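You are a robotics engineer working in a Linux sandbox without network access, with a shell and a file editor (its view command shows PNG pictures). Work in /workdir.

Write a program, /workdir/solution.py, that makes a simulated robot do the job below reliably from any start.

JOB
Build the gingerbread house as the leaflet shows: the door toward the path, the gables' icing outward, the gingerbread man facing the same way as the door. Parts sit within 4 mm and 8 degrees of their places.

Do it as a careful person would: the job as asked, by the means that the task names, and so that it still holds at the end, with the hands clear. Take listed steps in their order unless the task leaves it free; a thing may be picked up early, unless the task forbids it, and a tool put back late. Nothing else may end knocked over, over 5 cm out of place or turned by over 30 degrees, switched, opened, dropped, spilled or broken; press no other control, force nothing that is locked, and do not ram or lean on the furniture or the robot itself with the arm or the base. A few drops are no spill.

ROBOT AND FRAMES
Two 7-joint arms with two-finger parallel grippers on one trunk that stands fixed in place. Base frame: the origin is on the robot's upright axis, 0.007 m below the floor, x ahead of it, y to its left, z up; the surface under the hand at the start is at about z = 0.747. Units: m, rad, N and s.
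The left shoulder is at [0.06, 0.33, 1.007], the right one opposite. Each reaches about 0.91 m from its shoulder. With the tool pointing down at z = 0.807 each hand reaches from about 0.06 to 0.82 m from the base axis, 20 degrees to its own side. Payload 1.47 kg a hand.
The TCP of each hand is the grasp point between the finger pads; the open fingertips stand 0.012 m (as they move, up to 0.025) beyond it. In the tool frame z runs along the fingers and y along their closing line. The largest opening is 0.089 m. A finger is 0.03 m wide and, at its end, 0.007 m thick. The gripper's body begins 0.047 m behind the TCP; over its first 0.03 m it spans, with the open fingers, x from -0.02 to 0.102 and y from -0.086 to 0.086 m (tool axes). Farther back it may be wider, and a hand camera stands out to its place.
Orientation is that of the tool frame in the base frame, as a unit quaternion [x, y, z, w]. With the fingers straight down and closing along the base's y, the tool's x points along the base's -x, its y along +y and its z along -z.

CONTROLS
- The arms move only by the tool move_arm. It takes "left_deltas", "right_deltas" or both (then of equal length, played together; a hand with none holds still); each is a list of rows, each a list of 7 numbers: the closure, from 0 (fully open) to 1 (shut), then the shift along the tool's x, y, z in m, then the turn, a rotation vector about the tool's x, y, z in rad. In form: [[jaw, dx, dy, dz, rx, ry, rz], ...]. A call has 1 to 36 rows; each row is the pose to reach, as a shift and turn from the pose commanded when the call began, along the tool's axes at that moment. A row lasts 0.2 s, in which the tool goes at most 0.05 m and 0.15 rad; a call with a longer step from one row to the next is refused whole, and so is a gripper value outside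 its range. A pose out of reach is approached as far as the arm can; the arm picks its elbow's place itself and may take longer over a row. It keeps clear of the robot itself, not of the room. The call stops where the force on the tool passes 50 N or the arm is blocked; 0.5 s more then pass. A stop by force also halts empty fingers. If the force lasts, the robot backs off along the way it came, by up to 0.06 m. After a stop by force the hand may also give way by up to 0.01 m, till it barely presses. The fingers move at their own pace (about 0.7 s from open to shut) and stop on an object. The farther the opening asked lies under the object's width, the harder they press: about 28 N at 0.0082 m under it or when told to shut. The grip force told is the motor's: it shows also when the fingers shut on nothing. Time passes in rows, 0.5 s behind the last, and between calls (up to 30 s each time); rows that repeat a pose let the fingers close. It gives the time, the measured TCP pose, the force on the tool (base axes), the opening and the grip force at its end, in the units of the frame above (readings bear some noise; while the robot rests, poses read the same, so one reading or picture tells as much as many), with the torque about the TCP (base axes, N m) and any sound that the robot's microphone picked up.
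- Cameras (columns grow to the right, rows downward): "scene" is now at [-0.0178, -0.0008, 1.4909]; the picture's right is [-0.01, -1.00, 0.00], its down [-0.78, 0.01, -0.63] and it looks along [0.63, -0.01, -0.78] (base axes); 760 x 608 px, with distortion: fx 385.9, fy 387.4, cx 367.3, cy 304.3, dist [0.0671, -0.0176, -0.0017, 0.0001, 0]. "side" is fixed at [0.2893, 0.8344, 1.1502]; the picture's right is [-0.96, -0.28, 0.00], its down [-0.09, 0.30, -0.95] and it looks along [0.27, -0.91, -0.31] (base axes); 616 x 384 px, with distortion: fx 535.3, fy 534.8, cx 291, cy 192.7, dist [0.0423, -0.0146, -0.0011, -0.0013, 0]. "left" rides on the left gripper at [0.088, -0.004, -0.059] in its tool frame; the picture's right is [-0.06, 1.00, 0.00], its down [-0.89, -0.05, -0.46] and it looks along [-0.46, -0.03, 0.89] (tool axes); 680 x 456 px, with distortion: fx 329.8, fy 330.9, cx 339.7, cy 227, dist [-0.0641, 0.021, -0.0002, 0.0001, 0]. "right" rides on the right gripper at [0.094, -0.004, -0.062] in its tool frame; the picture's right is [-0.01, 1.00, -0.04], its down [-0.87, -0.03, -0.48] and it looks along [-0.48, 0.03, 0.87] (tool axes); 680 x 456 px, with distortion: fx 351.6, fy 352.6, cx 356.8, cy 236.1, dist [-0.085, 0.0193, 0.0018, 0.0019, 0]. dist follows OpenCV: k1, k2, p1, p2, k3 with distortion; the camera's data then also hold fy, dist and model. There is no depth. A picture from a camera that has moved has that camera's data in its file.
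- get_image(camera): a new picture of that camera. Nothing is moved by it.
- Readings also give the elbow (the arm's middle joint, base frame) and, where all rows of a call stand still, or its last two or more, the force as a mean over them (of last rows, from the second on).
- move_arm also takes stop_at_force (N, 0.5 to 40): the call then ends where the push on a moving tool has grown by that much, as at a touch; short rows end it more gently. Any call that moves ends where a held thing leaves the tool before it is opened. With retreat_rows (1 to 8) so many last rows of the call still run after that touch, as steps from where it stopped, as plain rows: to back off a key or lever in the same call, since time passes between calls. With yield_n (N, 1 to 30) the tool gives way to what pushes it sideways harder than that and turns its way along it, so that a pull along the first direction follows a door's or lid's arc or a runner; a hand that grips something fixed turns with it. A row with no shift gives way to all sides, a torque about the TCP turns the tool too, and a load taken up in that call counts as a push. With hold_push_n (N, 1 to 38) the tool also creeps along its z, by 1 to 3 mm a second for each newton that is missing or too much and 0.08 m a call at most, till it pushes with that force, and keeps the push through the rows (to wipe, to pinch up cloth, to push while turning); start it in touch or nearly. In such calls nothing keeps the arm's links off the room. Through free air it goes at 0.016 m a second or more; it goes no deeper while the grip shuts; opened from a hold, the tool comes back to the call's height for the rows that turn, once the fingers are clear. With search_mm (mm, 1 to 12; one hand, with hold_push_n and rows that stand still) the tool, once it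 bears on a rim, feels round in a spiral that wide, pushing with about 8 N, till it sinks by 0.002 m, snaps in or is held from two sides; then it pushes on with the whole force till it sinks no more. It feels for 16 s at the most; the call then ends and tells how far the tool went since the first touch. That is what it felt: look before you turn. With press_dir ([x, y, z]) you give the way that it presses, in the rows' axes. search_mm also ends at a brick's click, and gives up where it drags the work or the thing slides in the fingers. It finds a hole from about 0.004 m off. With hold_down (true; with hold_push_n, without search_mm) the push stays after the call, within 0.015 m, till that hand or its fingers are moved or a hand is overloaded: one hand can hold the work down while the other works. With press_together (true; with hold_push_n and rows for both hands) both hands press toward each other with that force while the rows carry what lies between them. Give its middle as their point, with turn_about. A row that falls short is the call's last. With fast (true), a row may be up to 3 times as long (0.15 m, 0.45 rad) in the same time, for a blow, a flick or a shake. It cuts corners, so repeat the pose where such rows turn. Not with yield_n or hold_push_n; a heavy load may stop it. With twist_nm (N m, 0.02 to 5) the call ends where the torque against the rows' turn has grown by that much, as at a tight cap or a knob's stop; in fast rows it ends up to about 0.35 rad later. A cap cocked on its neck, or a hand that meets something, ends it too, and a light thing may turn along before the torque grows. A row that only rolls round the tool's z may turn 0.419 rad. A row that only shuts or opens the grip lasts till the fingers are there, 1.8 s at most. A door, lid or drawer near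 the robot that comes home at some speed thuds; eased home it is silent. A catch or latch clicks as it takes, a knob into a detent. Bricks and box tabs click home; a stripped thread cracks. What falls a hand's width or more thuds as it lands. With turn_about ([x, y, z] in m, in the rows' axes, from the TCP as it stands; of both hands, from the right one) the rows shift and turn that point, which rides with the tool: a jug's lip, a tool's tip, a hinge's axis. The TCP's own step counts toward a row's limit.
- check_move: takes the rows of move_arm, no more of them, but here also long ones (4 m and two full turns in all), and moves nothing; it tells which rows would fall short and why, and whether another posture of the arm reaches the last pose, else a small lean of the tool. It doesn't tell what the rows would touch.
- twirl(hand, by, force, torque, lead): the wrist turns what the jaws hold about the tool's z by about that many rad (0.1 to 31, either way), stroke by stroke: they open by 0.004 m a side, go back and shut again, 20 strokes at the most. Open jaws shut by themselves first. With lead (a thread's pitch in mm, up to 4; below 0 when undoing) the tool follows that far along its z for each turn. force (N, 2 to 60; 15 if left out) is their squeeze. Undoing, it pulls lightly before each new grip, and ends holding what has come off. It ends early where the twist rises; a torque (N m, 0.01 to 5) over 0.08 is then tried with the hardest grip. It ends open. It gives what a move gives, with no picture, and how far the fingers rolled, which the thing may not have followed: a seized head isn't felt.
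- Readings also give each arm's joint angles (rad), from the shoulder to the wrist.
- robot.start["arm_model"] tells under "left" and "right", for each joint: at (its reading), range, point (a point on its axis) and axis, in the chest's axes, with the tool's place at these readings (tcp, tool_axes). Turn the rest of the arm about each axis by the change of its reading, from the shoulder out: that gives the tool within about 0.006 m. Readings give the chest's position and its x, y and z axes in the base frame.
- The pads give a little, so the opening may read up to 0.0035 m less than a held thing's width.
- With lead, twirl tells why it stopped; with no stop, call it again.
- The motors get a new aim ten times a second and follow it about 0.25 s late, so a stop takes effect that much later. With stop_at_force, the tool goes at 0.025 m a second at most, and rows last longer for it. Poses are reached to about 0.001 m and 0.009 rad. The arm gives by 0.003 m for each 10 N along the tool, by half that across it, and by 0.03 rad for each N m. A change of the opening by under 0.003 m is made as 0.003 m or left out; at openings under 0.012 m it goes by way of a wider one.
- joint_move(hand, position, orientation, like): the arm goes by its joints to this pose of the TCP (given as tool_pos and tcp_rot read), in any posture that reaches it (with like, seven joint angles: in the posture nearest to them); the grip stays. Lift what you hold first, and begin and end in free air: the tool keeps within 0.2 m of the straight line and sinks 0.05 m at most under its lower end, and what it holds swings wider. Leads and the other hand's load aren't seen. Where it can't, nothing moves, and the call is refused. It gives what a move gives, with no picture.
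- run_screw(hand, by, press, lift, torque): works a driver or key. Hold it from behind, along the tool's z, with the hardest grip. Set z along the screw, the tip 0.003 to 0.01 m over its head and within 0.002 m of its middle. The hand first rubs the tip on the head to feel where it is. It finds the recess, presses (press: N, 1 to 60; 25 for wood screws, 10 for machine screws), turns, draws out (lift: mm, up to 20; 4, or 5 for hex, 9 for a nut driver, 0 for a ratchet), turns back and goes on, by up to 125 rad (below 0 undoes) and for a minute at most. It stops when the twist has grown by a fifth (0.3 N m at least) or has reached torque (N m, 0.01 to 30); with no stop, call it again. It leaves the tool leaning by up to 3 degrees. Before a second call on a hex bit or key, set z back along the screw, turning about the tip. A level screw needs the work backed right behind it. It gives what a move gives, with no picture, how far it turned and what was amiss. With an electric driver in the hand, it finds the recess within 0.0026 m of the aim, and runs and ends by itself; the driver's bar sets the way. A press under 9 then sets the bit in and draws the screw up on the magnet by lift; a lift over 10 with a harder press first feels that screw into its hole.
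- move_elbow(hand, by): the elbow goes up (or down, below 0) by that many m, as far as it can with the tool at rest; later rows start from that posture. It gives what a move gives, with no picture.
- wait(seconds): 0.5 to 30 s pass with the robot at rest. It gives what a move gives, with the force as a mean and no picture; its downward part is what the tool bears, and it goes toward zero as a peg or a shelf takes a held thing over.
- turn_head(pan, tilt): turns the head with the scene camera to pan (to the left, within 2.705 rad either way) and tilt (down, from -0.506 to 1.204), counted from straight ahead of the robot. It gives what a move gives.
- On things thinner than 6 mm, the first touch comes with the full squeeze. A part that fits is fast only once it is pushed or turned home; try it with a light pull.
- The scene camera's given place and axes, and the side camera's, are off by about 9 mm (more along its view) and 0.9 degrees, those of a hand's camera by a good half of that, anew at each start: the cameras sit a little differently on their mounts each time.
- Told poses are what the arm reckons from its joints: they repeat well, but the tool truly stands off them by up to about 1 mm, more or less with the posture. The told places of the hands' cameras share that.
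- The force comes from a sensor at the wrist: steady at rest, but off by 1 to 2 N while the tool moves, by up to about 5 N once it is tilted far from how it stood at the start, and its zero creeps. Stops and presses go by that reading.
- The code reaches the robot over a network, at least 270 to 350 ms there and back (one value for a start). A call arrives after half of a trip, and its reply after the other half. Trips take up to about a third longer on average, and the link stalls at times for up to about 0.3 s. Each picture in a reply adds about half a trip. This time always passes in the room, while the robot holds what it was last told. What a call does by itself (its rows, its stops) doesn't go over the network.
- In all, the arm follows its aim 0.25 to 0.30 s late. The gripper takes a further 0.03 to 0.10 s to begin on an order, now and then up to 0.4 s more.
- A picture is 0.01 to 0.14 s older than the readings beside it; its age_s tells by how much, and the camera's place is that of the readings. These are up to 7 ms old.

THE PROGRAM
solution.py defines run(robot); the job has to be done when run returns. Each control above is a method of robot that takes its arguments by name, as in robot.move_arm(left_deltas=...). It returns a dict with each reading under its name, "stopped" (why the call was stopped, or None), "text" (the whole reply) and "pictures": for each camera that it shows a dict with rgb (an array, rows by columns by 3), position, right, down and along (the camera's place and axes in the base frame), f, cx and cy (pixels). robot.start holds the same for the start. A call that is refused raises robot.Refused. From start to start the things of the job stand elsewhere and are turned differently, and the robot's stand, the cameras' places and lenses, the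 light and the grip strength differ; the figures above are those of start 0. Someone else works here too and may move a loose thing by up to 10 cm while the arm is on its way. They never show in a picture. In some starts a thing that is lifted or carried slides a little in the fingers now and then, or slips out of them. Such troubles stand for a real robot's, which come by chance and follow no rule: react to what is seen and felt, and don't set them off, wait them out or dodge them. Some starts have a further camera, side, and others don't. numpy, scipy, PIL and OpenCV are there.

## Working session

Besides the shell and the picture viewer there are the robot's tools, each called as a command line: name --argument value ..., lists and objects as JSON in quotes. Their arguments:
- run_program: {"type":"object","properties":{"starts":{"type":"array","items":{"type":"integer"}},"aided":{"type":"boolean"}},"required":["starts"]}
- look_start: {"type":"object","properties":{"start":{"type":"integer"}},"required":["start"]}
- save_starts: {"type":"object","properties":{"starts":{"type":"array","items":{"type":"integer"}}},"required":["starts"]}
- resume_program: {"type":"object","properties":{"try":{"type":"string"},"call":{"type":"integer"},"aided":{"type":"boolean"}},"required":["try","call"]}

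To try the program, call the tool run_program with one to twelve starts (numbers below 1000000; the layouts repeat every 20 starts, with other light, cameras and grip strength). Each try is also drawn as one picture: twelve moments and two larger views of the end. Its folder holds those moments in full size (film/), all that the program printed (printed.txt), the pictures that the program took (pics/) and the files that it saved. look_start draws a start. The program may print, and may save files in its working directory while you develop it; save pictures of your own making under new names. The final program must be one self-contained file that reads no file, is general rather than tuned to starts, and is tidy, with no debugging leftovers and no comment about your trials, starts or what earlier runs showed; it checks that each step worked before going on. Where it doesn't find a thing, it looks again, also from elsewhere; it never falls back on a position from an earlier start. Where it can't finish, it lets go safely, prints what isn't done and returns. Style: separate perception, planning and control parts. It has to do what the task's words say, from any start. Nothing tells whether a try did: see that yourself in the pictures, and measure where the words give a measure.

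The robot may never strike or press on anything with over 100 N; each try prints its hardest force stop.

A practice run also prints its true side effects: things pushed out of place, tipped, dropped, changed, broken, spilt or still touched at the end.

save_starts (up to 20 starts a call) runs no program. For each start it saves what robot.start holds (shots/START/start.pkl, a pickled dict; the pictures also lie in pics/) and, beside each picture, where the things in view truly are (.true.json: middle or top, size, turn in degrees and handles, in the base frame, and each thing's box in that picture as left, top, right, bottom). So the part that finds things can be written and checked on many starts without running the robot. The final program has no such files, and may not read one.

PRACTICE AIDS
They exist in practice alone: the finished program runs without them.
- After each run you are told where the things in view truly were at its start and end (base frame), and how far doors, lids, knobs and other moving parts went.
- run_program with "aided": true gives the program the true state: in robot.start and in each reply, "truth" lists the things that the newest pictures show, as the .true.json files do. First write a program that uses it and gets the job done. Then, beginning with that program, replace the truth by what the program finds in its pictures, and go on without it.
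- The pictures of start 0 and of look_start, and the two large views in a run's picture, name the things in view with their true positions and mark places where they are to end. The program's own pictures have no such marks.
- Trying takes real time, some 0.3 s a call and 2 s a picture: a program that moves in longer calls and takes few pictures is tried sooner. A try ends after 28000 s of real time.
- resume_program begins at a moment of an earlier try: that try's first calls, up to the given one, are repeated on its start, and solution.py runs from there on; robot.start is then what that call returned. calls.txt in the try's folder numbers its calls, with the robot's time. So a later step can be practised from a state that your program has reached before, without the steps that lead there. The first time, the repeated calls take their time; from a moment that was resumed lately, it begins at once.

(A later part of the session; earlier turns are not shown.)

```bash
cd /workdir; cat src/00_geometry.py src/10_models.py src/15_scene.py
```

```text
"""Builds the gingerbread house as its leaflet shows.

Models describe the things and the gripper. Perception fits those models to the edges in the
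pictures. Planning picks viewpoints, grips and paths. Control moves the arms. The job ties them
together and checks each step. Poses are 4 x 4 matrices; lengths are in m, named angles in degrees.
"""
import heapq
import itertools
from contextlib import suppress
from copy import copy
from dataclasses import dataclass, field, replace
from functools import cache, cached_property

import cv2
import numpy as np
from scipy.spatial.transform import Rotation

# ======================================================================================
# Geometry
# ======================================================================================

IDENTITY = np.eye(4)
UP = np.array([0.0, 0.0, 1.0])


def pose(rotation=np.eye(3), position=(0, 0, 0)):
    matrix = np.eye(4)
    matrix[:3, :3], matrix[:3, 3] = rotation, position
    return matrix


def shift(x=0.0, y=0.0, z=0.0):
    return pose(position=(x, y, z))


def turn(axis, degrees):
    return pose(Rotation.from_euler(axis, degrees, degrees=True).as_matrix())


def screw(step):
    """The pose given by a shift and a rotation vector."""
    return pose(Rotation.from_rotvec(step[3:]).as_matrix(), step[:3])


def about(point, motion):
    """The motion with its turn centred on the point."""
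    return pose(position=point) @ motion @ pose(position=-np.asarray(point))


def inverse(matrix):
    return pose(matrix[:3, :3].T, -matrix[:3, :3].T @ matrix[:3, 3])


def carried(matrix, points):
    return np.asarray(points) @ matrix[:3, :3].T + matrix[:3, 3]


def length(vectors):
    return np.linalg.norm(vectors, axis=-1)


def unit(vectors):
    return vectors / np.maximum(length(vectors), 1e-12)[..., None]


def dot(a, b):
    return (a * b).sum(-1)


def angle_between(a, b):
    """The angle, in degrees, of the turn from one pose to another."""
    return np.degrees(np.arccos(np.clip(((a[:3, :3] * b[:3, :3]).sum() - 1) / 2, -1, 1)))


def heading(degrees):
    return np.array([np.cos(np.radians(degrees)), np.sin(np.radians(degrees)), 0.0])


def bearing(vector):
    return np.degrees(np.arctan2(vector[1], vector[0]))


def rectangle(half_x, half_y, x=0.0, y=0.0):
    return np.array([(-1, -1), (1, -1), (1, 1), (-1, 1)]) * (half_x, half_y) + (x, y)


def arc(radius, x=0.0, y=0.0, first=0.0, last=342.0, count=20):
    angles = np.radians(np.linspace(first, last, count))
    return radius * np.c_[np.cos(angles), np.sin(angles)] + (x, y)


def mirrored(right_half):
    """A counterclockwise outline from its right half, listed from the bottom up."""
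    right = [tuple(corner) for corner in right_half]
    return np.array(right + [(-x, y) for x, y in right[::-1] if x > 1e-6])


def beads(start, end, spacing):
    """Evenly spaced points along a line."""
    count = max(1, int(round(length(end - start) / spacing)))
    return start + (np.arange(count)[:, None] + 0.5) / count * (end - start)


def trapezoids(outline):
    """Cuts a polygon into trapezoids with level tops and bottoms."""
    levels = np.unique(outline[:, 1].round(5))
    sides = list(zip(outline, np.roll(outline, -1, 0)))
    for low, high in zip(levels, levels[1:]):
        middle = (low + high) / 2
        cuts = [[a[0] + (b[0] - a[0]) * (y - a[1]) / (b[1] - a[1]) for y in (low, high)]
                for a, b in sides if (a[1] - middle) * (b[1] - middle) < 0]
        cuts.sort(key=sum)
        for left, right in zip(cuts[::2], cuts[1::2]):
            yield np.array([(left[0], low), (right[0], low), (right[1], high), (left[1], high)])


# ======================================================================================
# Models
# ======================================================================================

SPACING = 0.004
THICKNESS = 0.008
UPRIGHT = turn("x", 90)  # lays a plate's drawing into its x-z plane, the iced face toward -y
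PITCH = 35.0
RIDGE_Y, RIDGE_Z = 0.030, 0.105
SLAB, BOARD = 0.010, 0.009


@dataclass
class Pinch:
    """A way to hold a part: the pads close along the frame's y and cover one of the areas of the outline (x, z)."""
    frame: np.ndarray
    width: float
    outline: np.ndarray
    areas: tuple
    offsets: tuple
    angles: range = range(0, 360, 15)
    play: float = 0.006
    penalty: float = 0.0


class Shape:
    """A rigid thing with its origin under its middle."""

    def __init__(self, name, clarity=0.55):
        self.name = name
        self.clarity = clarity  # the share of its edges that pictures can be expected to show
        self.edges = np.zeros((0, 4, 3))  # point, direction, and the normals of the two faces
        self.solids = np.zeros((0, 6, 4))  # convex pieces, as planes
        self.skin = np.zeros((0, 3))
        self.icing = np.zeros((0, 3, 3))  # point, direction, normal
        self.paint = {}  # colour -> points and normals
        self.same = [IDENTITY]  # turns that change nothing
        self.alike = [IDENTITY]  # turns that change only the decoration
        self.stands = [(0, 0, -1)]  # sides it can be set down on
        self.lies = []  # other sides it can rest on
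        self.pinches = []

    def line(self, start, end, normal, other):
        points = beads(start, end, SPACING)
        rest = np.broadcast_to([unit(end - start), normal, other], (len(points), 3, 3))
        self.edges = np.concatenate([self.edges, np.concatenate([points[:, None], rest], 1)])

    def loop(self, outline, level, frame=IDENTITY, facing=1, walls=1):
        """The edges round a level face; walls is 1 round a block, -1 round a hole, 0 round a print."""
        corners = carried(frame, np.c_[outline, np.full(len(outline), level)])
        axis = frame[:3, 2]
        for start, end in zip(corners, np.roll(corners, -1, 0)):
            wall = walls * np.cross(unit(end - start), axis) if walls else facing * axis
            self.line(start, end, facing * axis, wall)

    def prism(self, outline, low, high, frame=IDENTITY, colour=None, edges=True):
        lower, upper = (carried(frame, np.c_[outline, np.full(len(outline), h)]) for h in (low, high))
        axis = frame[:3, 2]
        sides = np.cross(unit(np.roll(lower, -1, 0) - lower), axis)
        if edges:
            self.loop(outline, low, frame, -1)
            self.loop(outline, high, frame)
            for k in range(len(outline)):
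                self.line(lower[k], upper[k], sides[k - 1], sides[k])
        for piece in trapezoids(outline):
            corners = carried(frame, np.c_[piece, np.full(4, low)])
            normals = np.cross(unit(np.roll(corners, -1, 0) - corners), axis)
            normals[0], normals[2] = -frame[:3, 1], frame[:3, 1]
            planes = np.r_[np.c_[normals, dot(normals, corners)],
                           [[*-axis, -axis @ lower[0]], [*axis, axis @ upper[0]]]]
            self.solids = np.concatenate([self.solids, planes[None]])
        inside = filling(outline)
        faces = [(carried(frame, np.c_[inside, np.full(len(inside), h)]), s * axis)
                 for h, s in ((low, -1), (high, 1))]
        rim = [lower, upper]
        for k in range(len(outline)):
            foot = beads(lower[k], lower[(k + 1) % len(outline)], SPACING)
            wall = foot[:, None] + beads(low * axis, high * axis, SPACING) - low * axis
            faces.append((wall.reshape(-1, 3), sides[k]))
            rim += [foot, foot + (high - low) * axis]
        self.skin = np.concatenate([self.skin, *rim, *(points for points, _ in faces)])
        for points, normal in faces if colour else ():
            self.coat(colour, points, normal)

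    def coat(self, colour, points, normal):
        patch = np.stack([points, np.broadcast_to(normal, points.shape)], 1)
        self.paint[colour] = np.concatenate([self.paint.get(colour, np.zeros((0, 2, 3))), patch])

    def pipe(self, drawing, level, frame):
        """A line of white icing."""
        corners = carried(frame, np.c_[drawing, np.full(len(drawing), level)])
        for start, end in zip(corners, corners[1:]):
            points = beads(start, end, 0.003)
            rest = np.broadcast_to([unit(end - start), frame[:3, 2]], (len(points), 2, 3))
            self.icing = np.concatenate([self.icing, np.concatenate([points[:, None], rest], 1)])

    @cached_property
    def middle(self):
        return (self.skin.min(0) + self.skin.max(0)) / 2

    @cached_property
    def corners(self):
        return np.array(list(itertools.product(*zip(self.skin.min(0), self.skin.max(0)))))

    @cached_property
    def twins(self):
        """All turns that keep the form."""
        return [a @ b for a in self.same for b in self.alike]

    @cached_property
    def radius(self):
        return length(self.skin - self.middle).max()

    @cached_property
    def slim(self):
        """Whether the hand that holds it sees too little of its side to tell how it has slid."""
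        return self.skin[:, 1].max() < THICKNESS


def filling(outline, spacing=SPACING):
    """Points spread over the inside of a polygon."""
    low, high = outline.min(0), outline.max(0)
    axes = [beads(low[k:k + 1], high[k:k + 1], spacing)[:, 0] for k in (0, 1)]
    contour = (outline * 1000).astype(np.float32)
    return np.array([p for p in itertools.product(*axes)
                     if cv2.pointPolygonTest(contour, (p[0] * 1000, p[1] * 1000), True) > 0.2])


def plate(name, outline, clarity, colour="baked"):
    shape = Shape(name, clarity)
    shape.prism(outline, -THICKNESS / 2, THICKNESS / 2, UPRIGHT, colour)
    shape.pinches.append(Pinch(IDENTITY, THICKNESS, outline, (7.5e-4, 5.2e-4, 3.3e-4),
                               (0, -0.008, 0.008, -0.018, 0.018)))
    return shape


def edge_pinch(frame, width, low, high, offsets=(0, -0.007, 0.007, -0.011, 0.011, -0.015, 0.015), **options):
    """Holding a plate by two of its edges, which run from low to high along the frame's z."""
    outline = rectangle(THICKNESS / 2, (high - low) / 2, 0, (high + low) / 2)
    return Pinch(frame, width, outline, (0.006 * min(high - low, 0.03), 3.3e-5), offsets, penalty=1.0, **options)


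FACE = THICKNESS / 2 + 0.0005
FLAT = [(0, 1, 0), (0, -1, 0)]


def gable(name):
    shape = plate(name, mirrored([(0.050, 0), (0.050, 0.0563), (0.0589, 0.0503), (0.0696, 0.0648),
                                  (0.0638, 0.0688), (0.0595, 0.0633), (0, RIDGE_Z)]), 0.55)
    shape.pipe(np.array([(-0.047, 0.064), (0, 0.0975), (0.047, 0.064)]), FACE, UPRIGHT)
    if name == "door gable":
        shape.pipe(arc(0.0083, 0, 0.077, 0, 360, 15), FACE, UPRIGHT)
        shape.pipe(np.r_[[(0.014, 0.02)], arc(0.014, 0, 0.042, 0, 180, 10), [(-0.014, 0.02)]], FACE, UPRIGHT)
    else:
        shape.pipe(arc(0.019, 0, 0.054, 0, 360, 31), FACE, UPRIGHT)
        shape.pipe(np.array([(-0.017, 0.054), (0.017, 0.054)]), FACE, UPRIGHT)
        shape.pipe(np.array([(0, 0.037), (0, 0.071)]), FACE, UPRIGHT)
    shape.alike = [IDENTITY, turn("z", 180)]
    shape.stands += [(-0.957, 0, -0.289), (0.957, 0, -0.289)]
    shape.lies = FLAT
    for flip in shape.alike:  # too wide for the jaws, but for the wedge of foot and slope
        frame = flip @ shift(x=0.15) @ turn("y", PITCH / 2) @ turn("x", 90) @ turn("y", 90)
        shape.pinches.append(edge_pinch(frame, 0.08, -0.126, -0.096, (0,), angles=range(90, 360, 180), play=0.0045))
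    return shape


def side_wall():
    shape = plate("side wall", rectangle(0.044, 0.034, 0, 0.034), 0.62)
    for frame, x in itertools.product((UPRIGHT, turn("z", 180) @ UPRIGHT), (-0.0205, 0.0205)):
        for bar in (-1, 0, 1):
            shape.pipe(np.array([(x + bar * 0.0115, 0.024), (x + bar * 0.0115, 0.051)]), FACE, frame)
            shape.pipe(np.array([(x - 0.0115, 0.0375 + bar * 0.0135), (x + 0.0115, 0.0375 + bar * 0.0135)]),
                       FACE, frame)
    shape.same = [IDENTITY, turn("z", 180)]
    shape.alike = [IDENTITY, about((0, 0, 0.034), turn("x", 180))]
    shape.stands += [(1, 0, 0), (-1, 0, 0)]
    shape.lies = [*FLAT, (0, 0, 1)]
    shape.pinches.append(edge_pinch(shift(z=0.034) @ turn("x", 90) @ turn("y", 90), 0.068, -0.044, 0.044))
    return shape


def man():
    half = [(0.015, 0), (0.0145, 0.010), (0.0105, 0.035), (0.021, 0.036), (0.024, 0.041), (0.021, 0.046),
            (0.008, 0.048), *arc(0.0105, 0, 0.0575, -45, 90, 8)]
    shape = plate("gingerbread man", mirrored(half), 0.48)
    shape.pipe(arc(0.007, 0, 0.058, 215, 325, 6), FACE, UPRIGHT)
    for side in (-1, 1):
        shape.pipe(np.array([(side * 0.018, 0.036), (side * 0.018, 0.044)]), FACE, UPRIGHT)
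        shape.pipe(np.array([(side * 0.0035, 0.0605), (side * 0.0045, 0.0605)]), FACE, UPRIGHT)
    shape.alike = [IDENTITY, turn("z", 180)]
    shape.lies = FLAT
    shape.pinches.append(edge_pinch(turn("z", 90), 0.048, 0.037, 0.045))
    return shape


def tree():
    shape = plate("tree", mirrored([(0.0145, 0), (0.0145, 0.018), (0.027, 0.018), (0.013, 0.037), (0.020, 0.037),
                                    (0.008, 0.055), (0.013, 0.055), (0, 0.074)]), 0.38, "green")
    shape.same = [IDENTITY, turn("z", 180)]
    shape.lies = FLAT
    shape.pinches.append(edge_pinch(turn("z", 90), 0.040, 0.033, 0.041))
    return shape


def roof_panel():
    shape = Shape("roof panel")
    shape.prism(rectangle(0.0352, 0.0617), 0, THICKNESS, colour="baked")
    shape.prism(arc(0.0094), THICKNESS, 0.022, colour="red")
    shape.prism(arc(0.0062), 0.022, 0.027, colour="red", edges=False)
    shape.loop(arc(0.0062), 0.027)
    shape.same = [IDENTITY, turn("z", 180)]
    shape.stands += [(0, 1, 0), (0, -1, 0)]
    shape.lies = [(1, 0, 0), (0, 0, 1), (0.545, 0, 0.838), (0, 0.322, 0.947)]
    gumdrop = rectangle(0.003, 0.0075, 0, 0.0155)
    shape.pinches = [Pinch(turn("z", yaw), 0.019, gumdrop, (7.5e-5, 5.5e-5), (0, -0.006, 0.006, -0.012, 0.012),
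                           range(120, 241, 15), penalty=0.2 * bool(yaw % 90)) for yaw in range(0, 180, 30)]
    shape.pinches.append(edge_pinch(shift(z=THICKNESS / 2) @ turn("z", 90) @ turn("y", 90), 0.071, -0.062, 0.062))
    return shape


def chimney():
    shape = Shape("chimney", 0.58)
    side = np.array([(-0.016, 0), (0, 0.0112), (0.016, 0), (0.016, 0.040), (-0.016, 0.040)])
    shape.prism(side, -0.013, 0.013, UPRIGHT, "baked")
    shape.prism(rectangle(0.0164, 0.0134), 0.040, 0.0408, colour="white")
    shape.same = [IDENTITY, turn("z", 180)]
    shape.stands += [(1, 0, 0), (-1, 0, 0), *FLAT]
    shape.lies = [(0, 0, 1)]
    shape.pinches = [Pinch(turn("z", yaw), width, rectangle(half, 0.0145, 0, 0.0265), (4.5e-4, 2.5e-4),
                           (0, -0.005, 0.005), play=0.008)
                     for yaw, width, half in ((0, 0.0265, 0.016), (90, 0.0325, 0.013))]
    return shape


def stick():
    shape = Shape("peppermint stick", 0.48)
    shape.prism(arc(0.006), 0, 0.055)
    for level, normal in ((0, -UP), (0.055, UP)):
        shape.coat("white", np.c_[arc(0.003), np.full(20, level)], normal)
    for level in np.arange(0.0075, 0.05, 0.01):
        shape.coat("red", np.c_[arc(0.006), np.full(20, level)], np.c_[arc(1), np.zeros(20)])
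    for level in np.arange(1, 11) * 0.005:
        ring = np.c_[arc(0.006, count=10, last=324), np.full(10, level)]
        for start, end in zip(ring, np.roll(ring, -1, 0)):
            outward = np.cross(unit(end - start), UP)
            shape.line(start, end, outward, outward)
    flips = (IDENTITY, about((0, 0, 0.0275), turn("y", 180)))
    shape.same = [flip @ turn("z", yaw) for flip in flips for yaw in range(0, 360, 30)]
    shape.lies = [(1, 0, 0)]
    shape.pinches = [Pinch(IDENTITY, 0.012, rectangle(0.002, 0.0275, 0, 0.0275), (1.1e-4, 7e-5, 3e-5),
                           (0, -0.006, 0.006, -0.012, 0.012), range(90, 181, 15))]
    return shape


def house_base():
    shape = Shape("house base")
    shape.prism(rectangle(0.125, 0.100), -SLAB, 0, colour="white", edges=False)
    shape.loop(rectangle(0.1239, 0.099), -0.0004, walls=0)
    shape.prism(rectangle(0.057, 0.059, 0, RIDGE_Y), 0, 0.0106, edges=False)
    shape.loop(rectangle(0.0411, 0.0433, 0, RIDGE_Y), 0.0106)
    shape.loop(rectangle(0.0518, 0.0541, 0, RIDGE_Y), 0.012, walls=-1)
    for y, colour in ((-0.044, "red"), (-0.064, "green"), (-0.084, "red")):
        shape.loop(arc(0.0085, 0, y), 0, walls=0)
        shape.coat(colour, np.c_[arc(0.004, 0, y), np.zeros(20)], UP)
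    for side, colour in ((-1, "green"), (1, "baked")):
        shape.prism(rectangle(0.0208, 0.0106, side * 0.092, -0.030), 0, 0.010, colour=colour)
        shape.prism(arc(0.0104, side * 0.036, -0.072), 0, 0.0128)
        shape.loop(arc(0.0064, side * 0.036, -0.072), 0.0128, walls=-1)
    return shape


def rack_board():
    shape = Shape("rack board", 0.45)
    shape.prism(rectangle(0.075, 0.135), -BOARD, -0.0007, colour="grey")
    for half, x, y in ((0.0206, -0.042, -0.115), (0.0206, 0.042, -0.115), (0.051, 0, -0.062), (0.051, 0, -0.008),
                       (0.0575, 0, 0.050), (0.0575, 0, 0.115)):
        shape.prism(rectangle(half, 0.0104, x, y), 0, 0.0102)
    return shape


def roof_board():
    shape = Shape("roof board")
    shape.prism(rectangle(0.095, 0.145), -BOARD, -0.0007, colour="grey")
    for y in (0.0, 0.075):
        shape.prism(arc(0.0107, 0.062, y), 0, 0.0135)
        shape.loop(arc(0.0068, 0.062, y), 0.0135, walls=-1)
    return shape


def leaflet():
    shape = Shape("leaflet")
    shape.prism(rectangle(0.21, 0.1485, 0, 0.1485), -0.003, 0, shift(0, -0.097, 0.005) @ turn("x", 60), "white")
    return shape


def squeezed(shape, grip):
    """The shape as it looks between the pads: it gives a little along their closing line."""
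    look, axis = copy(shape), grip.tool[:3, 1]
    look.edges = shape.edges.copy()
    look.edges[:, 0] -= 0.0005 / grip.width * np.outer((shape.edges[:, 0] - grip.tool[:3, 3]) @ axis, axis)
    return look


def fingertip(opening):
    """How far the fingertips stand beyond the TCP: the fingers swing on links."""
    return np.sqrt(0.055 ** 2 - (opening / 2 - 0.009) ** 2) - 0.0302


@cache
def gripper_boxes(opening):
    """The gripper and wrist as boxes (low corner, high corner) in the tool frame; the fingers come first."""
    gap, tip = opening / 2, fingertip(opening)
    boxes = []
    for inner, outer, back, front in ((0, 0.007, 0.020, 0), (0, 0.013, 0.038, 0.020), (0.001, 0.025, 0.050, 0.038),
                                      (0.001, 0.036, 0.070, 0.050)):
        boxes += [((-0.015, gap + inner, tip - back), (0.015, gap + outer, tip - front)),
                  ((-0.015, -gap - outer, tip - back), (0.015, -gap - inner, tip - front))]
    wide = max(0.062, gap + 0.042)
    boxes += [((-0.022, -wide, -0.10), (0.022, wide, -0.047)), ((0, -0.028, -0.11), (0.110, 0.028, -0.047)),
              ((-0.045, -0.055, -0.29), (0.045, 0.055, -0.09))]
    return np.array(boxes)


@cache
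def gripper(opening, whole):
    """The gripper, or just the fingers, which its own camera sees."""
    shape = Shape("gripper")
    for low, high in gripper_boxes(opening)[:None if whole else -3]:
        shape.prism(rectangle(*(high - low)[:2] / 2, *(high + low)[:2] / 2), low[2], high[2], edges=False)
    return shape


BASE, RACK_BOARD, ROOF_BOARD, LEAFLET = house_base(), rack_board(), roof_board(), leaflet()
GABLES = DOOR_GABLE, WINDOW_GABLE = gable("door gable"), gable("window gable")
SIDE_WALL, ROOF_PANEL, CHIMNEY, MAN, TREE, STICK = side_wall(), roof_panel(), chimney(), man(), tree(), stick()


def roof_place(yaw):
    return shift(0, RIDGE_Y, RIDGE_Z) @ turn("z", yaw) @ turn("y", PITCH) @ shift(x=0.0363)


# The leaflet's steps, with the places in the frame of the base, whose path runs toward -y.
STEPS = [
    (DOOR_GABLE, shift(0, RIDGE_Y - 0.049)),
    (WINDOW_GABLE, shift(0, RIDGE_Y + 0.049) @ turn("z", 180)),
    (SIDE_WALL, shift(0.047, RIDGE_Y) @ turn("z", 90)),
    (SIDE_WALL, shift(-0.047, RIDGE_Y) @ turn("z", 90)),
    (ROOF_PANEL, roof_place(180)),
    (ROOF_PANEL, roof_place(0)),
    (CHIMNEY, shift(0, RIDGE_Y, 0.1036)),
    (MAN, shift(0.092, -0.030)),
    (TREE, shift(-0.092, -0.030)),
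    (STICK, shift(-0.036, -0.072)),
    (STICK, shift(0.036, -0.072)),
]


@dataclass(eq=False)
class Thing:
    shape: Shape
    pose: np.ndarray
    score: float = 0.0

    @property
    def middle(self):
        return carried(self.pose, self.shape.middle)

    @property
    def points(self):
        return carried(self.pose, self.shape.skin)

    def fills(self, shape, place):
        """Whether it is such a part and sits in that place, with a margin to the job's 4 mm and 8 degrees."""
        if self.shape is not shape or length(self.middle - carried(place, shape.middle)) > 0.0033:
            return False
        if shape is STICK:
            return abs(dot(self.pose[:3, 2], place[:3, 2])) > np.cos(np.radians(6.5))
        return min(angle_between(self.pose, place @ same) for same in shape.same) < 6.5

    def holds(self, points, depth=0.0):
        """Which of the points lie inside it, at least so deep."""
        local = carried(inverse(self.pose), points)
        near = length(local - self.shape.middle) < self.shape.radius - min(depth, 0)
        heights = local[near] @ self.shape.solids[..., :3].transpose(1, 2, 0) - self.shape.solids[..., 3].T[:, None]
        near[near] = (heights < -depth).all(0).any(1)
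        return near


@dataclass
class Scene:
    """What is known of the table."""
    table: float
    fixtures: list = field(default_factory=list)
    parts: list = field(default_factory=list)
    visitors: list = field(default_factory=list)  # a hand that waits over the table, and what it holds
    unseen: float = 0.12  # how high things may stand that have not been found

    def fixture(self, shape):
        return next((thing for thing in self.fixtures if thing.shape is shape), None)

    def house(self):
        """For each of the leaflet's steps, the part that is in its place, or None."""
        base = self.fixture(BASE)
        return [next((part for part in self.parts if base and part.fills(shape, base.pose @ place)), None)
                for shape, place in STEPS]

    def move(self, fixture, new_pose):
        """Notes where a fixture is now; the house goes with its base."""
        motion = new_pose @ inverse(fixture.pose)
        for thing in [fixture, *filter(None, self.house() if fixture.shape is BASE else ())]:
            thing.pose = motion @ thing.pose

    def missing(self):
        shapes = [shape for shape, _ in STEPS]
        for part in self.parts:
            shapes.remove(part.shape)
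        return shapes

    def things(self, without=()):
        return [thing for thing in self.fixtures + self.parts + self.visitors if thing not in without]

    def points(self, without=()):
        return np.concatenate([np.zeros((0, 3))] + [thing.points for thing in self.things(without)])

    def ground(self, points):
        """The height of the table, board or base slab under the points."""
        height = np.full(np.shape(points)[:-1], self.table)
        for thing in self.fixtures:
            if thing.shape is not LEAFLET:
                local = carried(inverse(thing.pose), points)
                inside = (np.abs(local[..., :2]) < thing.shape.skin[:, :2].max(0)).all(-1)
                height = np.where(inside, np.maximum(height, thing.pose[2, 3]), height)
        return height
```

```bash
cd /workdir; cat src/20_perception.py
```

```text
# ======================================================================================
# Perception
# ======================================================================================

FAINT = 0.035  # the relative change of brightness per pixel that counts as half an edge
DOUBTFUL, LIKELY, PLAIN = 0.52, 0.62, 0.92  # scores of a fit


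@dataclass
class Camera:
    """A camera stands at its told place times the correction; white is how it shows white things."""
    correction: np.ndarray = field(default_factory=IDENTITY.copy)
    white: np.ndarray = None


def camera_pose(picture):
    axes = np.array([picture["right"], picture["down"], picture["along"]]).T
    return pose(Rotation.from_matrix(axes).as_matrix(), picture["position"])


class View:
    """A picture without distortion, with its edges; its own hand, and a visitor, may show in it."""

    def __init__(self, picture, camera, hand=None):
        self.told, self.camera, self.hand, self.visitor = camera_pose(picture), camera, hand, None
        self.lens = np.array([[picture["f"], 0, picture["cx"]],
                              [0, picture.get("fy", picture["f"]), picture["cy"]], [0, 0, 1]])
        self.size = picture["rgb"].shape[1::-1]
        distortion = np.array(picture.get("dist", np.zeros(5)), float)
        maps = cv2.initUndistortRectifyMap(self.lens, distortion, None, self.lens, self.size, cv2.CV_32FC1)
        self.rgb = cv2.remap(picture["rgb"], *maps, cv2.INTER_CUBIC, borderMode=cv2.BORDER_REPLICATE)
        smooth = cv2.GaussianBlur(self.rgb.astype(np.float32), (0, 0), 0.8)
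        x, y = cv2.Scharr(smooth, -1, 1, 0, scale=1 / 32), cv2.Scharr(smooth, -1, 0, 1, scale=1 / 32)
        self.slopes = np.dstack([(x * x).mean(2), (x * y).mean(2), (y * y).mean(2), smooth.mean(2) + 20])
        if camera.white is None:
            dimmest = smooth.min(2) * (smooth.max(2) < 250)
            camera.white = np.median(smooth[dimmest >= np.percentile(dimmest, 98)], axis=0)

    @property
    def pose(self):
        return self.told @ self.camera.correction

    def project(self, points):
        local = carried(inverse(self.pose), points) @ self.lens.T
        return local[..., :2] / np.maximum(local[..., 2:], 1e-3)

    def frames(self, points, border=4):
        pixels = self.project(points)
        return ((pixels > border) & (pixels < np.array(self.size) - 1 - border)).all(-1)

    def sees(self, points, things):
        seen = self.frames(points)
        for thing in filter(None, [*things, self.hand, self.visitor]):
            seen[seen] = ~hides(thing, points[seen], self.pose[:3, 3])
        return seen

    def across(self, points, directions, steps):
        """Pixels at the steps across lines through the points, and the lines' normals in the picture."""
        pixels = self.project(points)
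        normals = unit(self.project(points + 1e-4 * directions) - pixels)[:, ::-1] * (-1, 1)
        return pixels[:, None] + np.asarray(steps)[..., None] * normals[:, None], normals


def sample(image, pixels):
    if not pixels.size:
        return np.zeros(pixels.shape[:-1] + image.shape[2:])
    values = cv2.remap(image, pixels.reshape(len(pixels), -1, 2).astype(np.float32), None, cv2.INTER_LINEAR,
                       borderMode=cv2.BORDER_REPLICATE)
    return values.reshape(pixels.shape[:-1] + image.shape[2:])


def hides(thing, points, eye):
    """Which of the points the thing hides from the eye."""
    back = inverse(thing.pose)
    starts = carried(back, points)
    ways = unit(carried(back, eye) - starts)
    offsets = thing.shape.middle - starts
    near = length(offsets - ways * np.maximum(dot(offsets, ways), 0)[:, None]) < thing.shape.radius
    if near.any():
        normals = thing.shape.solids[..., :3].transpose(1, 2, 0)
        rates = ways[near] @ normals + 1e-9
        crossings = (thing.shape.solids[..., 3].T[:, None] - 1e-4 - starts[near] @ normals) / rates
        enters = np.where(rates < 0, crossings, 0.002).max(0)
        near[near] = (np.maximum(enters, 0.002) < np.where(rates > 0, crossings, 9).min(0)).any(1)
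    return near


def edge_weights(shape, rays):
    """How plainly each edge shows along the rays: outlines most, creases and prints less."""
    _, directions, first, second = shape.edges.transpose(1, 0, 2)
    a, b, bend = dot(rays, first) > 0, dot(rays, second) > 0, dot(first, second)
    inner = 0.6 * (bend < 0.5) + 0.8 * (bend > 0.9999)
    return ((a ^ b) + (a & b) * inner) * (1 - dot(rays, directions) ** 2)


def shown_edges(thing, view, others):
    """The thing's edge points that the view should show, and how much each counts."""
    points = thing.shape.edges[:, 0]
    weights = edge_weights(thing.shape, unit(carried(inverse(thing.pose), view.pose[:3, 3]) - points))
    index = np.flatnonzero(weights > 0.1)
    index = index[view.sees(carried(thing.pose, points[index]), [thing, *others])]
    return index, weights[index]


def nearest_edges(view, points, directions, reach):
    """For lines through the points: the way to the best edge within reach (pixels), and its quality."""
    steps = np.arange(-np.ceil(reach) - 1, np.ceil(reach) + 1.1)
    pixels, normals = view.across(points, directions, steps)
    xx, xy, yy, brightness = sample(view.slopes, pixels).transpose(2, 0, 1)
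    a, b = normals[:, :1], normals[:, 1:]
    energy = np.maximum(a * a * xx + 2 * a * b * xy + b * b * yy, 1e-6)
    quality = (energy / (energy + (FAINT * brightness) ** 2) * (energy / (xx + yy + 1e-6)) ** 4)[:, 1:-1]
    slope = np.sqrt(energy)
    before, here, after = slope[:, :-2], slope[:, 1:-1], slope[:, 2:]
    quality *= (here > before) & (here >= after)
    offsets = steps[1:-1] + 0.5 * (after - before) / np.maximum(2 * here - before - after, 1e-6)
    best = np.arange(len(points)), (quality / (1 + (offsets / (0.6 * reach)) ** 2)).argmax(1)
    return np.clip(offsets[best], -9 * reach, 9 * reach), quality[best], normals


def edge_terms(thing, view, index, weights, reach):
    """One view's misfits (pixels) and weights, the edge points, and how a shift of each changes its misfit."""
    points = carried(thing.pose, thing.shape.edges[index, 0])
    misfits, quality, normals = nearest_edges(view, points, thing.shape.edges[index, 1] @ thing.pose[:3, :3].T, reach)
    local = carried(inverse(view.pose), points)
    pulls = normals * view.lens.diagonal()[:2]
    pulls = np.c_[pulls, -dot(pulls, local[:, :2]) / local[:, 2]] / local[:, 2:]
    trust = weights * quality / (1 + (misfits / (0.35 * reach)) ** 2) ** 2
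    return misfits, trust, points, pulls @ view.pose[:3, :3].T


def difference(a, b, centre):
    """The shift of the centre and the rotation vector that take pose b to pose a."""
    motion = a @ inverse(b)
    return np.r_[carried(motion, centre) - centre, Rotation.from_matrix(motion[:3, :3]).as_rotvec()]


def freedom(shifts, turns, axes=np.eye(3)):
    """The stiffness of a belief in a pose, from its spreads (m, degrees) along the axes."""
    frame = np.kron(np.eye(2), axes)
    return frame @ np.diag(np.r_[np.broadcast_to(shifts, 3), np.radians(np.broadcast_to(turns, 3))] ** -2) @ frame.T


LOOSE = freedom(0.01, 10)
STANDING = freedom((0.002, 0.002, 0.0002), (0.02, 0.02, 1))
LEVEL = freedom((0.02, 0.02, 0.0005), (0.02, 0.02, 10))


def fitted(thing, views, others=(), belief=LOOSE, reaches=(5, 3, 2)):
    """The thing moved onto the edges in the views."""
    new, centre = Thing(thing.shape, thing.pose), thing.middle
    for reach in reaches:
        shown = [(view, *shown_edges(new, view, others)) for view in views]
        for _ in range(3):
            stiffness, pull = belief.copy(), belief @ difference(thing.pose, new.pose, centre)
            for view, index, weights in shown:
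                misfits, trust, points, pulls = edge_terms(new, view, index, weights, reach)
                rows = np.c_[pulls, np.cross(points - centre, pulls)]
                stiffness += (rows.T * trust) @ rows / reach
                pull += (rows.T * trust) @ misfits / reach
            new.pose = about(centre, screw(np.linalg.solve(stiffness, pull))) @ new.pose
    new.score = support(new, views, others)
    return new


def polished(thing, views, others):
    """The best fit near a fitted thing, which may have settled on the wrong one of two neighbouring edges."""
    nudges = [pose(position=0.006 * axis) for axis in np.r_[np.eye(3), -np.eye(3)]]
    nudges += [about(end, turn(axis, angle)) for end, axes in (((0, 0, 0), "xyz"), (2 * thing.shape.middle, "xy"))
               for axis in axes for angle in (-7, 7)]
    while thing.score < PLAIN:
        best = max((fitted(Thing(thing.shape, thing.pose @ nudge), views, others, freedom(0.004, 5), (8, 5, 2))
                    for nudge in [IDENTITY, *nudges]), key=score_of)
        if best.score < thing.score + 0.1:
            break
        thing = best
    return thing


def score_of(thing):
    return thing.score


def edge_support(thing, views, others=()):
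    """The share of the thing's edges that the views bear out; low, too, if they show little of it."""
    found, expected = 0.0, 3.0
    for view in views:
        index, weights = shown_edges(thing, view, others)
        found += edge_terms(thing, view, index, weights, 4.0)[1].sum()
        expected += weights.sum()
    return found / expected


def calibrate(base, views, others=(), reaches=(40, 30, 22, 16, 11, 7, 5, 3, 2)):
    """Moves the base and corrects the cameras until all views agree on its edges."""
    cameras = list({id(view.camera): view.camera for view in views}.values())
    slots = {id(camera): slice(6 + 6 * k, 12 + 6 * k) for k, camera in enumerate(cameras)}
    mounting = freedom(0.003, 0.3)
    for reach in reaches:
        shown = [(view, *shown_edges(base, view, others)) for view in views]
        for _ in range(3):
            stiffness, pull = np.zeros((6 + 6 * len(cameras),) * 2), np.zeros(6 + 6 * len(cameras))
            stiffness[:6, :6] = freedom(0.05, (0.001, 0.001, 20))
            for camera in cameras:
                slot = slots[id(camera)]
                stiffness[slot, slot] = mounting
                pull[slot] = mounting @ difference(IDENTITY, camera.correction, camera.correction[:3, 3])
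            for view, index, weights in shown:
                misfits, trust, points, pulls = edge_terms(base, view, index, weights, reach)
                rows = np.zeros((len(points), len(pull)))
                rows[:, :6] = np.c_[pulls, np.cross(points - base.middle, pulls)]
                local = pulls @ view.pose[:3, :3]
                rows[:, slots[id(view.camera)]] = -np.c_[local, np.cross(carried(inverse(view.pose), points), local)]
                stiffness += (rows.T * trust) @ rows / reach
                pull += (rows.T * trust) @ misfits / reach
            step = np.linalg.solve(stiffness, pull)
            base.pose = about(base.middle, screw(step[:6])) @ base.pose
            for camera in cameras:
                camera.correction = camera.correction @ screw(step[slots[id(camera)]])
    base.score = support(base, views, others)


COLOURS = ("baked", "white", "grey", "red", "green")


def ramp(values, low, high):
    return np.clip((values - low) / (high - low), 0, 1)


def colour_shares(rgb, white):
    """How well colours match each of COLOURS, from 0 to 1."""
    red, green, blue = np.moveaxis(np.log(rgb / white + 0.03), -1, 0)
    warmth, yellowness = red - green, green - blue
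    neutral = ramp(np.hypot(warmth + 0.01, 0.7 * yellowness), 0.2, 0.08)
    return np.stack([ramp(warmth, 0.15, 0.32) * ramp(warmth, 1.0, 0.75), neutral * ramp(green, -1.0, -0.6),
                     neutral * ramp(green, -0.35, -0.6) * ramp(green, -2.2, -1.7), ramp(warmth, 0.45, 0.75),
                     ramp(warmth, -0.06, -0.2)], -1)


def facing_points(thing, view, others, points, normals, least):
    """Which points of the thing's faces the view shows at least so squarely."""
    points = carried(thing.pose, points)
    shown = dot(normals @ thing.pose[:3, :3].T, unit(view.pose[:3, 3] - points)) > least
    shown[shown] = view.sees(points[shown], [thing, *others])
    return shown


def paint_support(thing, views, others=()):
    """How well the thing's colours are borne out, from 0 to 1."""
    shares = []
    for colour, patch in thing.shape.paint.items():
        patch = patch[::1 + len(patch) // 150]
        found = [[0.5]]
        for view in views:
            points = carried(thing.pose, patch[facing_points(thing, view, others, patch[:, 0], patch[:, 1], 0.25), 0])
            rgb = sample(view.rgb, view.project(points))
            found.append(colour_shares(rgb, view.camera.white)[:, COLOURS.index(colour)])
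        shares.append(np.concatenate(found).mean())
    return np.mean(shares)


def support(thing, views, others=()):
    """About 1 where the views show the thing just so, and under LIKELY where they do not."""
    painted = ramp(paint_support(thing, views, others), 0.1, 0.6)
    return edge_support(thing, views, others) / thing.shape.clarity * (0.4 + 0.6 * painted)


def icing_evidence(thing, views, others=()):
    """Above 0 for each bit of the thing's icing that shows as a pale line, below 0 where none shows."""
    evidence = 0.0
    for view in views:
        icing = thing.shape.icing
        icing = icing[facing_points(thing, view, others, icing[:, 0], icing[:, 2], 0.22)]
        points = carried(thing.pose, icing[:, 0])
        steps = np.arange(-5, 6) * 0.0007 * view.lens[0, 0] / length(points - view.pose[:3, 3])[:, None]
        pixels, _ = view.across(points, icing[:, 1] @ thing.pose[:3, :3].T, steps)
        pale = np.log(sample(view.rgb, pixels)[..., 1:].mean(-1) + 8)
        ridge = (pale[:, 3:-3] - np.maximum(pale[:, :-6], pale[:, 6:])).max(1)
        squareness = dot(icing[:, 2] @ thing.pose[:3, :3].T, unit(view.pose[:3, 3] - points))
        evidence += ((2 * ramp(ridge, 0.05, 0.25) - 0.8) * squareness).sum()
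    return evidence


class Volume:
    """What the views say of each cell in a box: edges, by their direction, and colours."""
    PAIRS = np.triu_indices(3)

    def __init__(self, views, low, high, cell, known=()):
        self.views, self.low, self.cell = views, np.asarray(low), cell
        self.size = np.ceil((high - self.low) / cell).astype(int) + 1
        x, y = np.indices(self.size[:2]) * cell + self.low[:2, None, None]
        self.places = np.c_[x.ravel(), y.ravel()]
        totals = np.zeros((self.size[2], *self.size[:2], 12), np.float32)
        for view in views:
            spread = cell * view.lens[0, 0] / length(view.pose[:3, 3] - (high + self.low) / 2)
            layers = self.layers(view, spread, known)
            for k, total in enumerate(totals):
                plane = np.array([[0, cell, low[0]], [cell, 0, low[1]], [0, 0, low[2] + k * cell], [0, 0, 1]])
                mapping = view.lens @ inverse(view.pose)[:3] @ plane
                ahead = mapping[2, 0] * np.arange(self.size[1]) + mapping[2, 1] * np.arange(self.size[0])[:, None]
                total += cv2.warpPerspective(layers, mapping, total.shape[1::-1], flags=cv2.WARP_INVERSE_MAP) \
< truncated lines 304-311 >
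...np.hypot(xx - yy, 2 * xy) + 1e-6
        cosine, sine = (yy - xx) / energy, -2 * xy / energy
        rows, columns = np.indices(energy.shape, np.float32)
        angle = np.arctan2(-sine, -cosine) / 2
        crest = np.all([energy >= cv2.remap(energy, columns + s * np.cos(angle), rows + s * np.sin(angle),
                                            cv2.INTER_LINEAR) for s in (-1, 1)], 0)
        explained = np.zeros(energy.shape, np.uint8)
        for thing in known:
            edges = thing.shape.edges[shown_edges(thing, view, [other for other in known if other is not thing])[0]]
            ends = carried(thing.pose, edges[:, :1] + edges[:, 1:2] * np.array([[-0.5], [0.5]]) * SPACING)
            cv2.polylines(explained, np.rint(view.project(ends)).astype(np.int32), False, 1, 2)
        strength = crest * np.float32((1, 0.2))[explained] * energy / (energy + (1.5 * FAINT * brightness) ** 2)
        spread = max(0.75 * spread, 1.2)
        cosine, sine = (cv2.GaussianBlur(strength * part, (0, 0), spread) * 2.5 * spread for part in (cosine, sine))
        excess = np.maximum(np.hypot(cosine, sine), 1)
        right, down, along = view.pose[:3, :3].T.astype(np.float32)
        u = right - along * ((columns - view.lens[0, 2]) / view.lens[0, 0]).astype(np.float32)[..., None]
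        v = down - along * ((rows - view.lens[1, 2]) / view.lens[1, 1]).astype(np.float32)[..., None]
        form = [(cosine * (u[..., i] * u[..., j] - v[..., i] * v[..., j])
                 + sine * (u[..., i] * v[..., j] + v[..., i] * u[..., j])) * (1 + (i != j)) / excess
                / (dot(u, u) + dot(v, v)) * 2 for i, j in zip(*self.PAIRS)]
        shares = colour_shares(cv2.blur(view.rgb, (3, 3)).astype(np.float32), view.camera.white)
        layers = np.dstack([*form, shares, np.ones_like(energy)]).astype(np.float32)
        if view.hand:
            for side in (-1, 1):
                finger = view.hand.points[side * view.hand.shape.skin[:, 1] > 0]
                outline = cv2.convexHull(np.clip(view.project(finger), -5000, 5000).astype(np.int32))
                layers[cv2.fillConvexPoly(np.zeros(energy.shape, np.uint8), outline, 1) > 0] = 0
        return layers

    def scores(self, shape, attitude):
        """How well the shape fits at each place, when turned and raised by the attitude."""
        centre = self.low + self.cell * self.size * (0.5, 0.5, 0)
        rays = unit(np.array([view.pose[:3, 3] for view in self.views]) - centre) @ attitude[:3, :3]
        weights = edge_weights(shape, rays[:, None]).sum(0)
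        edges = shape.edges[drawn(weights, 90)]
        directions = edges[:, 1] @ attitude[:3, :3].T
        terms = [(edges[:, 0], slice(0, 6), directions[:, self.PAIRS[0]] * directions[:, self.PAIRS[1]] / len(edges))]
        for colour, patch in shape.paint.items():
            points = patch[drawn(np.maximum(patch[:, 1] @ rays.T, 0).sum(1) + 1e-6, 16), 0]
            layer = 6 + COLOURS.index(colour)
            terms.append((points, slice(layer, layer + 1), np.full((16, 1), 0.25 / 16 / len(shape.paint))))
        count = len(self.places)
        total = np.zeros(count, np.float32)
        for points, layers, factors in terms:
            cells = np.rint((carried(attitude, points) - self.low * UP) / self.cell).astype(int)
            for (i, j, k), factor in zip(cells.tolist(), factors.astype(np.float32)):
                offset = i * self.size[1] + j
                first, last = max(0, -offset), min(count, count - offset)
                if 0 <= k < self.size[2] and first < last:
                    total[first:last] += factor.dot(self.values[k, layers, first + offset:last + offset])
        return total

    def candidates(self, shape, attitudes, count):
        """The best distinct poses of the shape among the attitudes."""
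        peaks = []
        for attitude in attitudes:
            scores = self.scores(shape, attitude)
            grid = scores.reshape(self.size[:2])
            index = np.flatnonzero(grid == cv2.dilate(grid, np.ones((5, 5), np.uint8)))
            peaks += [Thing(shape, shift(*self.places[k]) @ attitude, scores[k])
                      for k in index[np.argsort(-scores[index])[:6]]]
        kept = []
        for peak in sorted(peaks, key=lambda thing: -thing.score)[:40 * count]:
            if len(kept) < count and all(apart(peak, other) > 2.8 * self.cell for other in kept):
                kept.append(peak)
        return kept


def drawn(weights, count):
    """Indices spread evenly over the weights."""
    return np.searchsorted(np.cumsum(weights), (np.arange(count) + 0.5) / count * weights.sum())


def apart(a, b):
    """About how far two placings of a shape are apart, not counting turns that keep its form."""
    changes = inverse(a.pose) @ b.pose @ np.array(a.shape.twins) - IDENTITY
    return length(a.shape.corners @ changes[:, :3, :3].transpose(0, 2, 1) + changes[:, None, :3, 3]).max(1).min()


def resting(shape, down):
    """The shape's pose when it rests with that side down and its middle over the origin."""
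    tipped = pose(Rotation.align_vectors([-UP], [down])[0].as_matrix())
    middle = carried(tipped, shape.middle)
    return shift(-middle[0], -middle[1], -carried(tipped, shape.skin)[:, 2].min()) @ tipped


def attitudes(shape, downs, levels, cell):
    """The shape with those sides down on those levels, at all headings that look different."""
    for down in downs:
        rest = resting(shape, down)
        step = np.degrees(1.8 * cell / length(carried(rest, shape.skin)[:, :2]).max())
        span = 360 / sum(length(change[:3, :3] @ down - down) < 1e-3 for change in shape.twins)
        for yaw, level in itertools.product(np.linspace(0, span, int(span / step) + 2)[:-1], levels):
            yield shift(z=level) @ turn("z", yaw) @ rest


def undersides(shape, least, most, spacing):
    """Sides that may point down: those it rests on, or those tipped by least to most degrees from these."""
    rests = unit(np.array(shape.stands + shape.lies, float))
    count = int(4 * np.pi / np.radians(spacing) ** 2)
    heights, angles = 1 - (2 * np.arange(count) + 1) / count, np.arange(count) * np.pi * (3 - np.sqrt(5))
    sphere = np.c_[np.sqrt(1 - heights ** 2)[:, None] * np.c_[np.cos(angles), np.sin(angles)], heights]
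    changes = np.array(shape.twins)[:, :3, :3]
    kept = []
    for down in np.concatenate([rests, sphere]):
        twins = changes @ down
        tipped = np.degrees(np.arccos(np.clip((twins @ rests.T).max(), -1, 1)))
        if least <= tipped <= most and all((twins @ other).max() < np.cos(np.radians(0.7 * spacing)) for other in kept):
            kept.append(down)
    return kept


def clash(a, b):
    """Whether two things would have to share their room."""
    return max(a.holds(b.points, -0.001).mean(), b.holds(a.points, -0.001).mean()) > 0.12


def possible(thing, scene):
    """Whether the thing could rest so: on something, not in it, and not a mere picture on the leaflet."""
    points, leaflet = thing.points, scene.fixture(LEAFLET)
    height = (points[:, 2] - scene.ground(points)).min()
    borne = height < 0.004 or any(other.holds(points, -0.004).any() for other in scene.things())
    printed = leaflet is not None and leaflet.holds(points, -0.03).mean() > 0.6
    return height > -0.005 and borne and not printed and not any(clash(thing, other) for other in scene.parts)


# The stages of a search: the cell's size, and how far a part is tipped from a side it rests on (None: upright).
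STAGES = ((0.0025, None), (0.0025, (0, 1)), (0.0035, (5, 22)), (0.004, (22, 90)))


def find_parts(scene, views, corners, cell, tipped):
    """Adds those of the missing parts to the scene that the views show between the corners (x, y)."""
    missing, found = scene.missing(), []
    wanted = [DOOR_GABLE if shape in GABLES else shape for shape in missing]
    volume = Volume(views, np.r_[corners.min(0), scene.table], np.r_[corners.max(0), scene.table + 0.135], cell,
                    scene.things())
    guesses = []
    for shape in dict.fromkeys(wanted):
        downs = undersides(shape, *tipped, np.clip(np.degrees(2.5 * cell / shape.radius), 8, 14)) if tipped else [-UP]
        guesses += volume.candidates(shape, attitudes(shape, downs, (scene.table, scene.table + BOARD), cell), 16)
    guesses = [fitted(guess, views, scene.things(), reaches=(8, 5, 3)) for guess in guesses]
    guesses = sorted((guess for guess in guesses if guess.score > 0.6 * LIKELY and possible(guess, scene)),
                     key=score_of, reverse=True)
    guesses += [polished(guess, views, scene.things()) for guess in guesses[:3]]
    while True:
        fuller = replace(scene, parts=scene.parts + found)
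        guesses = [guess for guess in guesses
                   if guess.shape in wanted and guess.score > 0.6 * LIKELY and possible(guess, fuller)]
        for guess in guesses:
            guess.score = support(guess, views, fuller.things())
        best = max(guesses, key=score_of, default=None)
        if best is None or best.score < LIKELY:
            break
        found.append(best)
        wanted.remove(best.shape)
    found = [fitted(thing, views, fuller.things(without=[thing]), reaches=(3, 2)) for thing in found]
    scene.parts += decorated(found, missing, views, scene.things())


def find_fixture(shape, views, corners, table, known):
    """The base, a board or the leaflet, if the views show it between the corners (x, y)."""
    cell = 0.008 if shape is LEAFLET else 0.005
    top = table + shape.skin[:, 2].max() + 0.015
    volume = Volume(views, np.r_[corners.min(0), table - 0.005], np.r_[corners.max(0), top], cell, known)
    guesses = volume.candidates(shape, attitudes(shape, [-UP], [table], cell), 16)
    guesses += [Thing(shape, guess.pose @ turn("z", 180)) for guess in guesses]
    if shape is LEAFLET:  # it faces the robot, and its print has frames that look like its edges
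        guesses = [Thing(shape, guess.pose @ shift(y=y)) for guess in guesses for y in (0, -0.025)
                   if dot(guess.pose[:3, 1], guess.middle) > 0]
    belief = freedom((0.02, 0.02, 0.003), (0.1, 0.1, 10))
    best = max((fitted(guess, views, known, belief) for guess in guesses), key=score_of)
    return best if best.score > 0.7 * LIKELY else None


def decorations(thing, shape, views, others):
    """The ways in which a thing may be that shape, the likeliest first, with the evidence as their scores."""
    ways = [Thing(shape, thing.pose @ change) for change in shape.alike]
    for way in ways:
        way.score = icing_evidence(way, views, others)
    return sorted(ways, key=lambda way: -way.score)


def decorated(things, wanted, views, known):
    """The things, turned as their icing shows; gables have one form, so they share out the wanted names."""
    def likeliest(thing, shape):
        return decorations(thing, shape, views, [other for other in known + things if other is not thing])[0]

    gables = [thing for thing in things if thing.shape in GABLES]
    namings = itertools.permutations([shape for shape in wanted if shape in GABLES], len(gables))
    gables = max((list(map(likeliest, gables, names)) for names in namings),
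                 key=lambda named: sum(thing.score for thing in named))
    return gables + [likeliest(thing, thing.shape) if len(thing.shape.icing) else thing
                     for thing in things if thing.shape not in GABLES]


def mistaken(thing, views, others):
    """Whether the icing in the views speaks plainly for another gable, or for the part being the other way round."""
    if not len(thing.shape.icing):
        return False
    shapes = GABLES if thing.shape in GABLES else [thing.shape]
    best = max(decorations(thing, shape, views, others)[0].score for shape in shapes)
    return best > icing_evidence(thing, views, others) + 0.1 * len(thing.shape.icing)


def calibrated(rough, views):
    """The base, found from a rough pose while the cameras are corrected, or None."""
    for yaw, x, y in [(0, 0, 0), (180, 0, 0), *((0, *0.02 * heading(side)[:2]) for side in range(0, 360, 60))]:
        for view in views:
            view.camera.correction = IDENTITY
        base = Thing(BASE, shift(x, y) @ rough.pose @ turn("z", yaw))
        calibrate(base, views)
        if edge_support(base, views) > 0.49:
            return base
    return None


def refitted_fixture(fixture, views, others, table):
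    """The base or a board, which should be within 2 cm of where it was, but may have been moved by 10 cm."""
    def levelled(rough):
        start = shift(z=table - rough.points[:, 2].min()) @ rough.pose
        guesses = [Thing(rough.shape, start @ turn("z", yaw) @ shift(y=y)) for yaw in (0, 180) for y in (0, -0.02, 0.02)]
        return max((fitted(guess, views, others, LEVEL, (24, 16, 10, 6, 3)) for guess in guesses), key=score_of)

    found = [fitted(fixture, views, others, STANDING, (8, 5, 3, 2))]
    if found[-1].score < PLAIN:
        found.append(levelled(fixture))
    if found[-1].score < 1.2 * LIKELY:
        moved = find_fixture(fixture.shape, views, rectangle(0.3, 0.3, *fixture.middle[:2]), table, ())
        found += [levelled(moved)] if moved else []
    best = max(found, key=score_of)
    return best if best.score > found[0].score + 0.03 else found[0]


def visible_share(thing, views, others):
    """How much of the thing's edges the views should show; about 0.4 for each free view."""
    return sum(shown_edges(thing, view, others)[1].sum() for view in views) / len(thing.shape.edges)


def refitted(thing, views, others):
    """A part that should be about where it was."""
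    belief = freedom((0.001, 0.001, 0.0005 if len(views) > 1 else 0.0002), (0.7, 0.7, 1.5))
    return polished(fitted(thing, views, others, belief, (4, 3, 2)), views, others)


def anchor(view, base, others):
    """Shifts a view's camera so that it agrees on the base."""
    found = fitted(base, [view], others, freedom(0.001, (0.02, 0.02, 0.3)), (4, 3, 2))
    view.told = base.pose @ inverse(found.pose) @ view.told


def fitted_in_hand(thing, tool, views, others):
    """The held part, which may have slid or turned between the pads."""
    best = fitted(thing, views, others, freedom(0.0005, (0.5, 0.5, 1), tool[:3, :3]), (4, 3, 2))
    belief = freedom((0.003, 0.0005, 0.003), (0.5, 4, 2), tool[:3, :3])
    down = -tool[2, :3] * (1, 0, 1)
    slides = [tool @ pose(position=drop * down + aside * np.cross(down, (0, 1, 0))) @ turn("y", angle) @ inverse(tool)
              for drop, aside, angle in itertools.product(np.arange(-1, 5) * 0.004, (-0.004, 0, 0.004), (-5, 0, 5))]
    while len(views) > 1 or not thing.shape.slim:
        slid = max((fitted(Thing(best.shape, slide @ best.pose), views, others, belief, (7, 4, 2)) for slide in slides),
                   key=score_of)
        if slid.score < best.score + 0.06:
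            break
        best = slid
    return best
```

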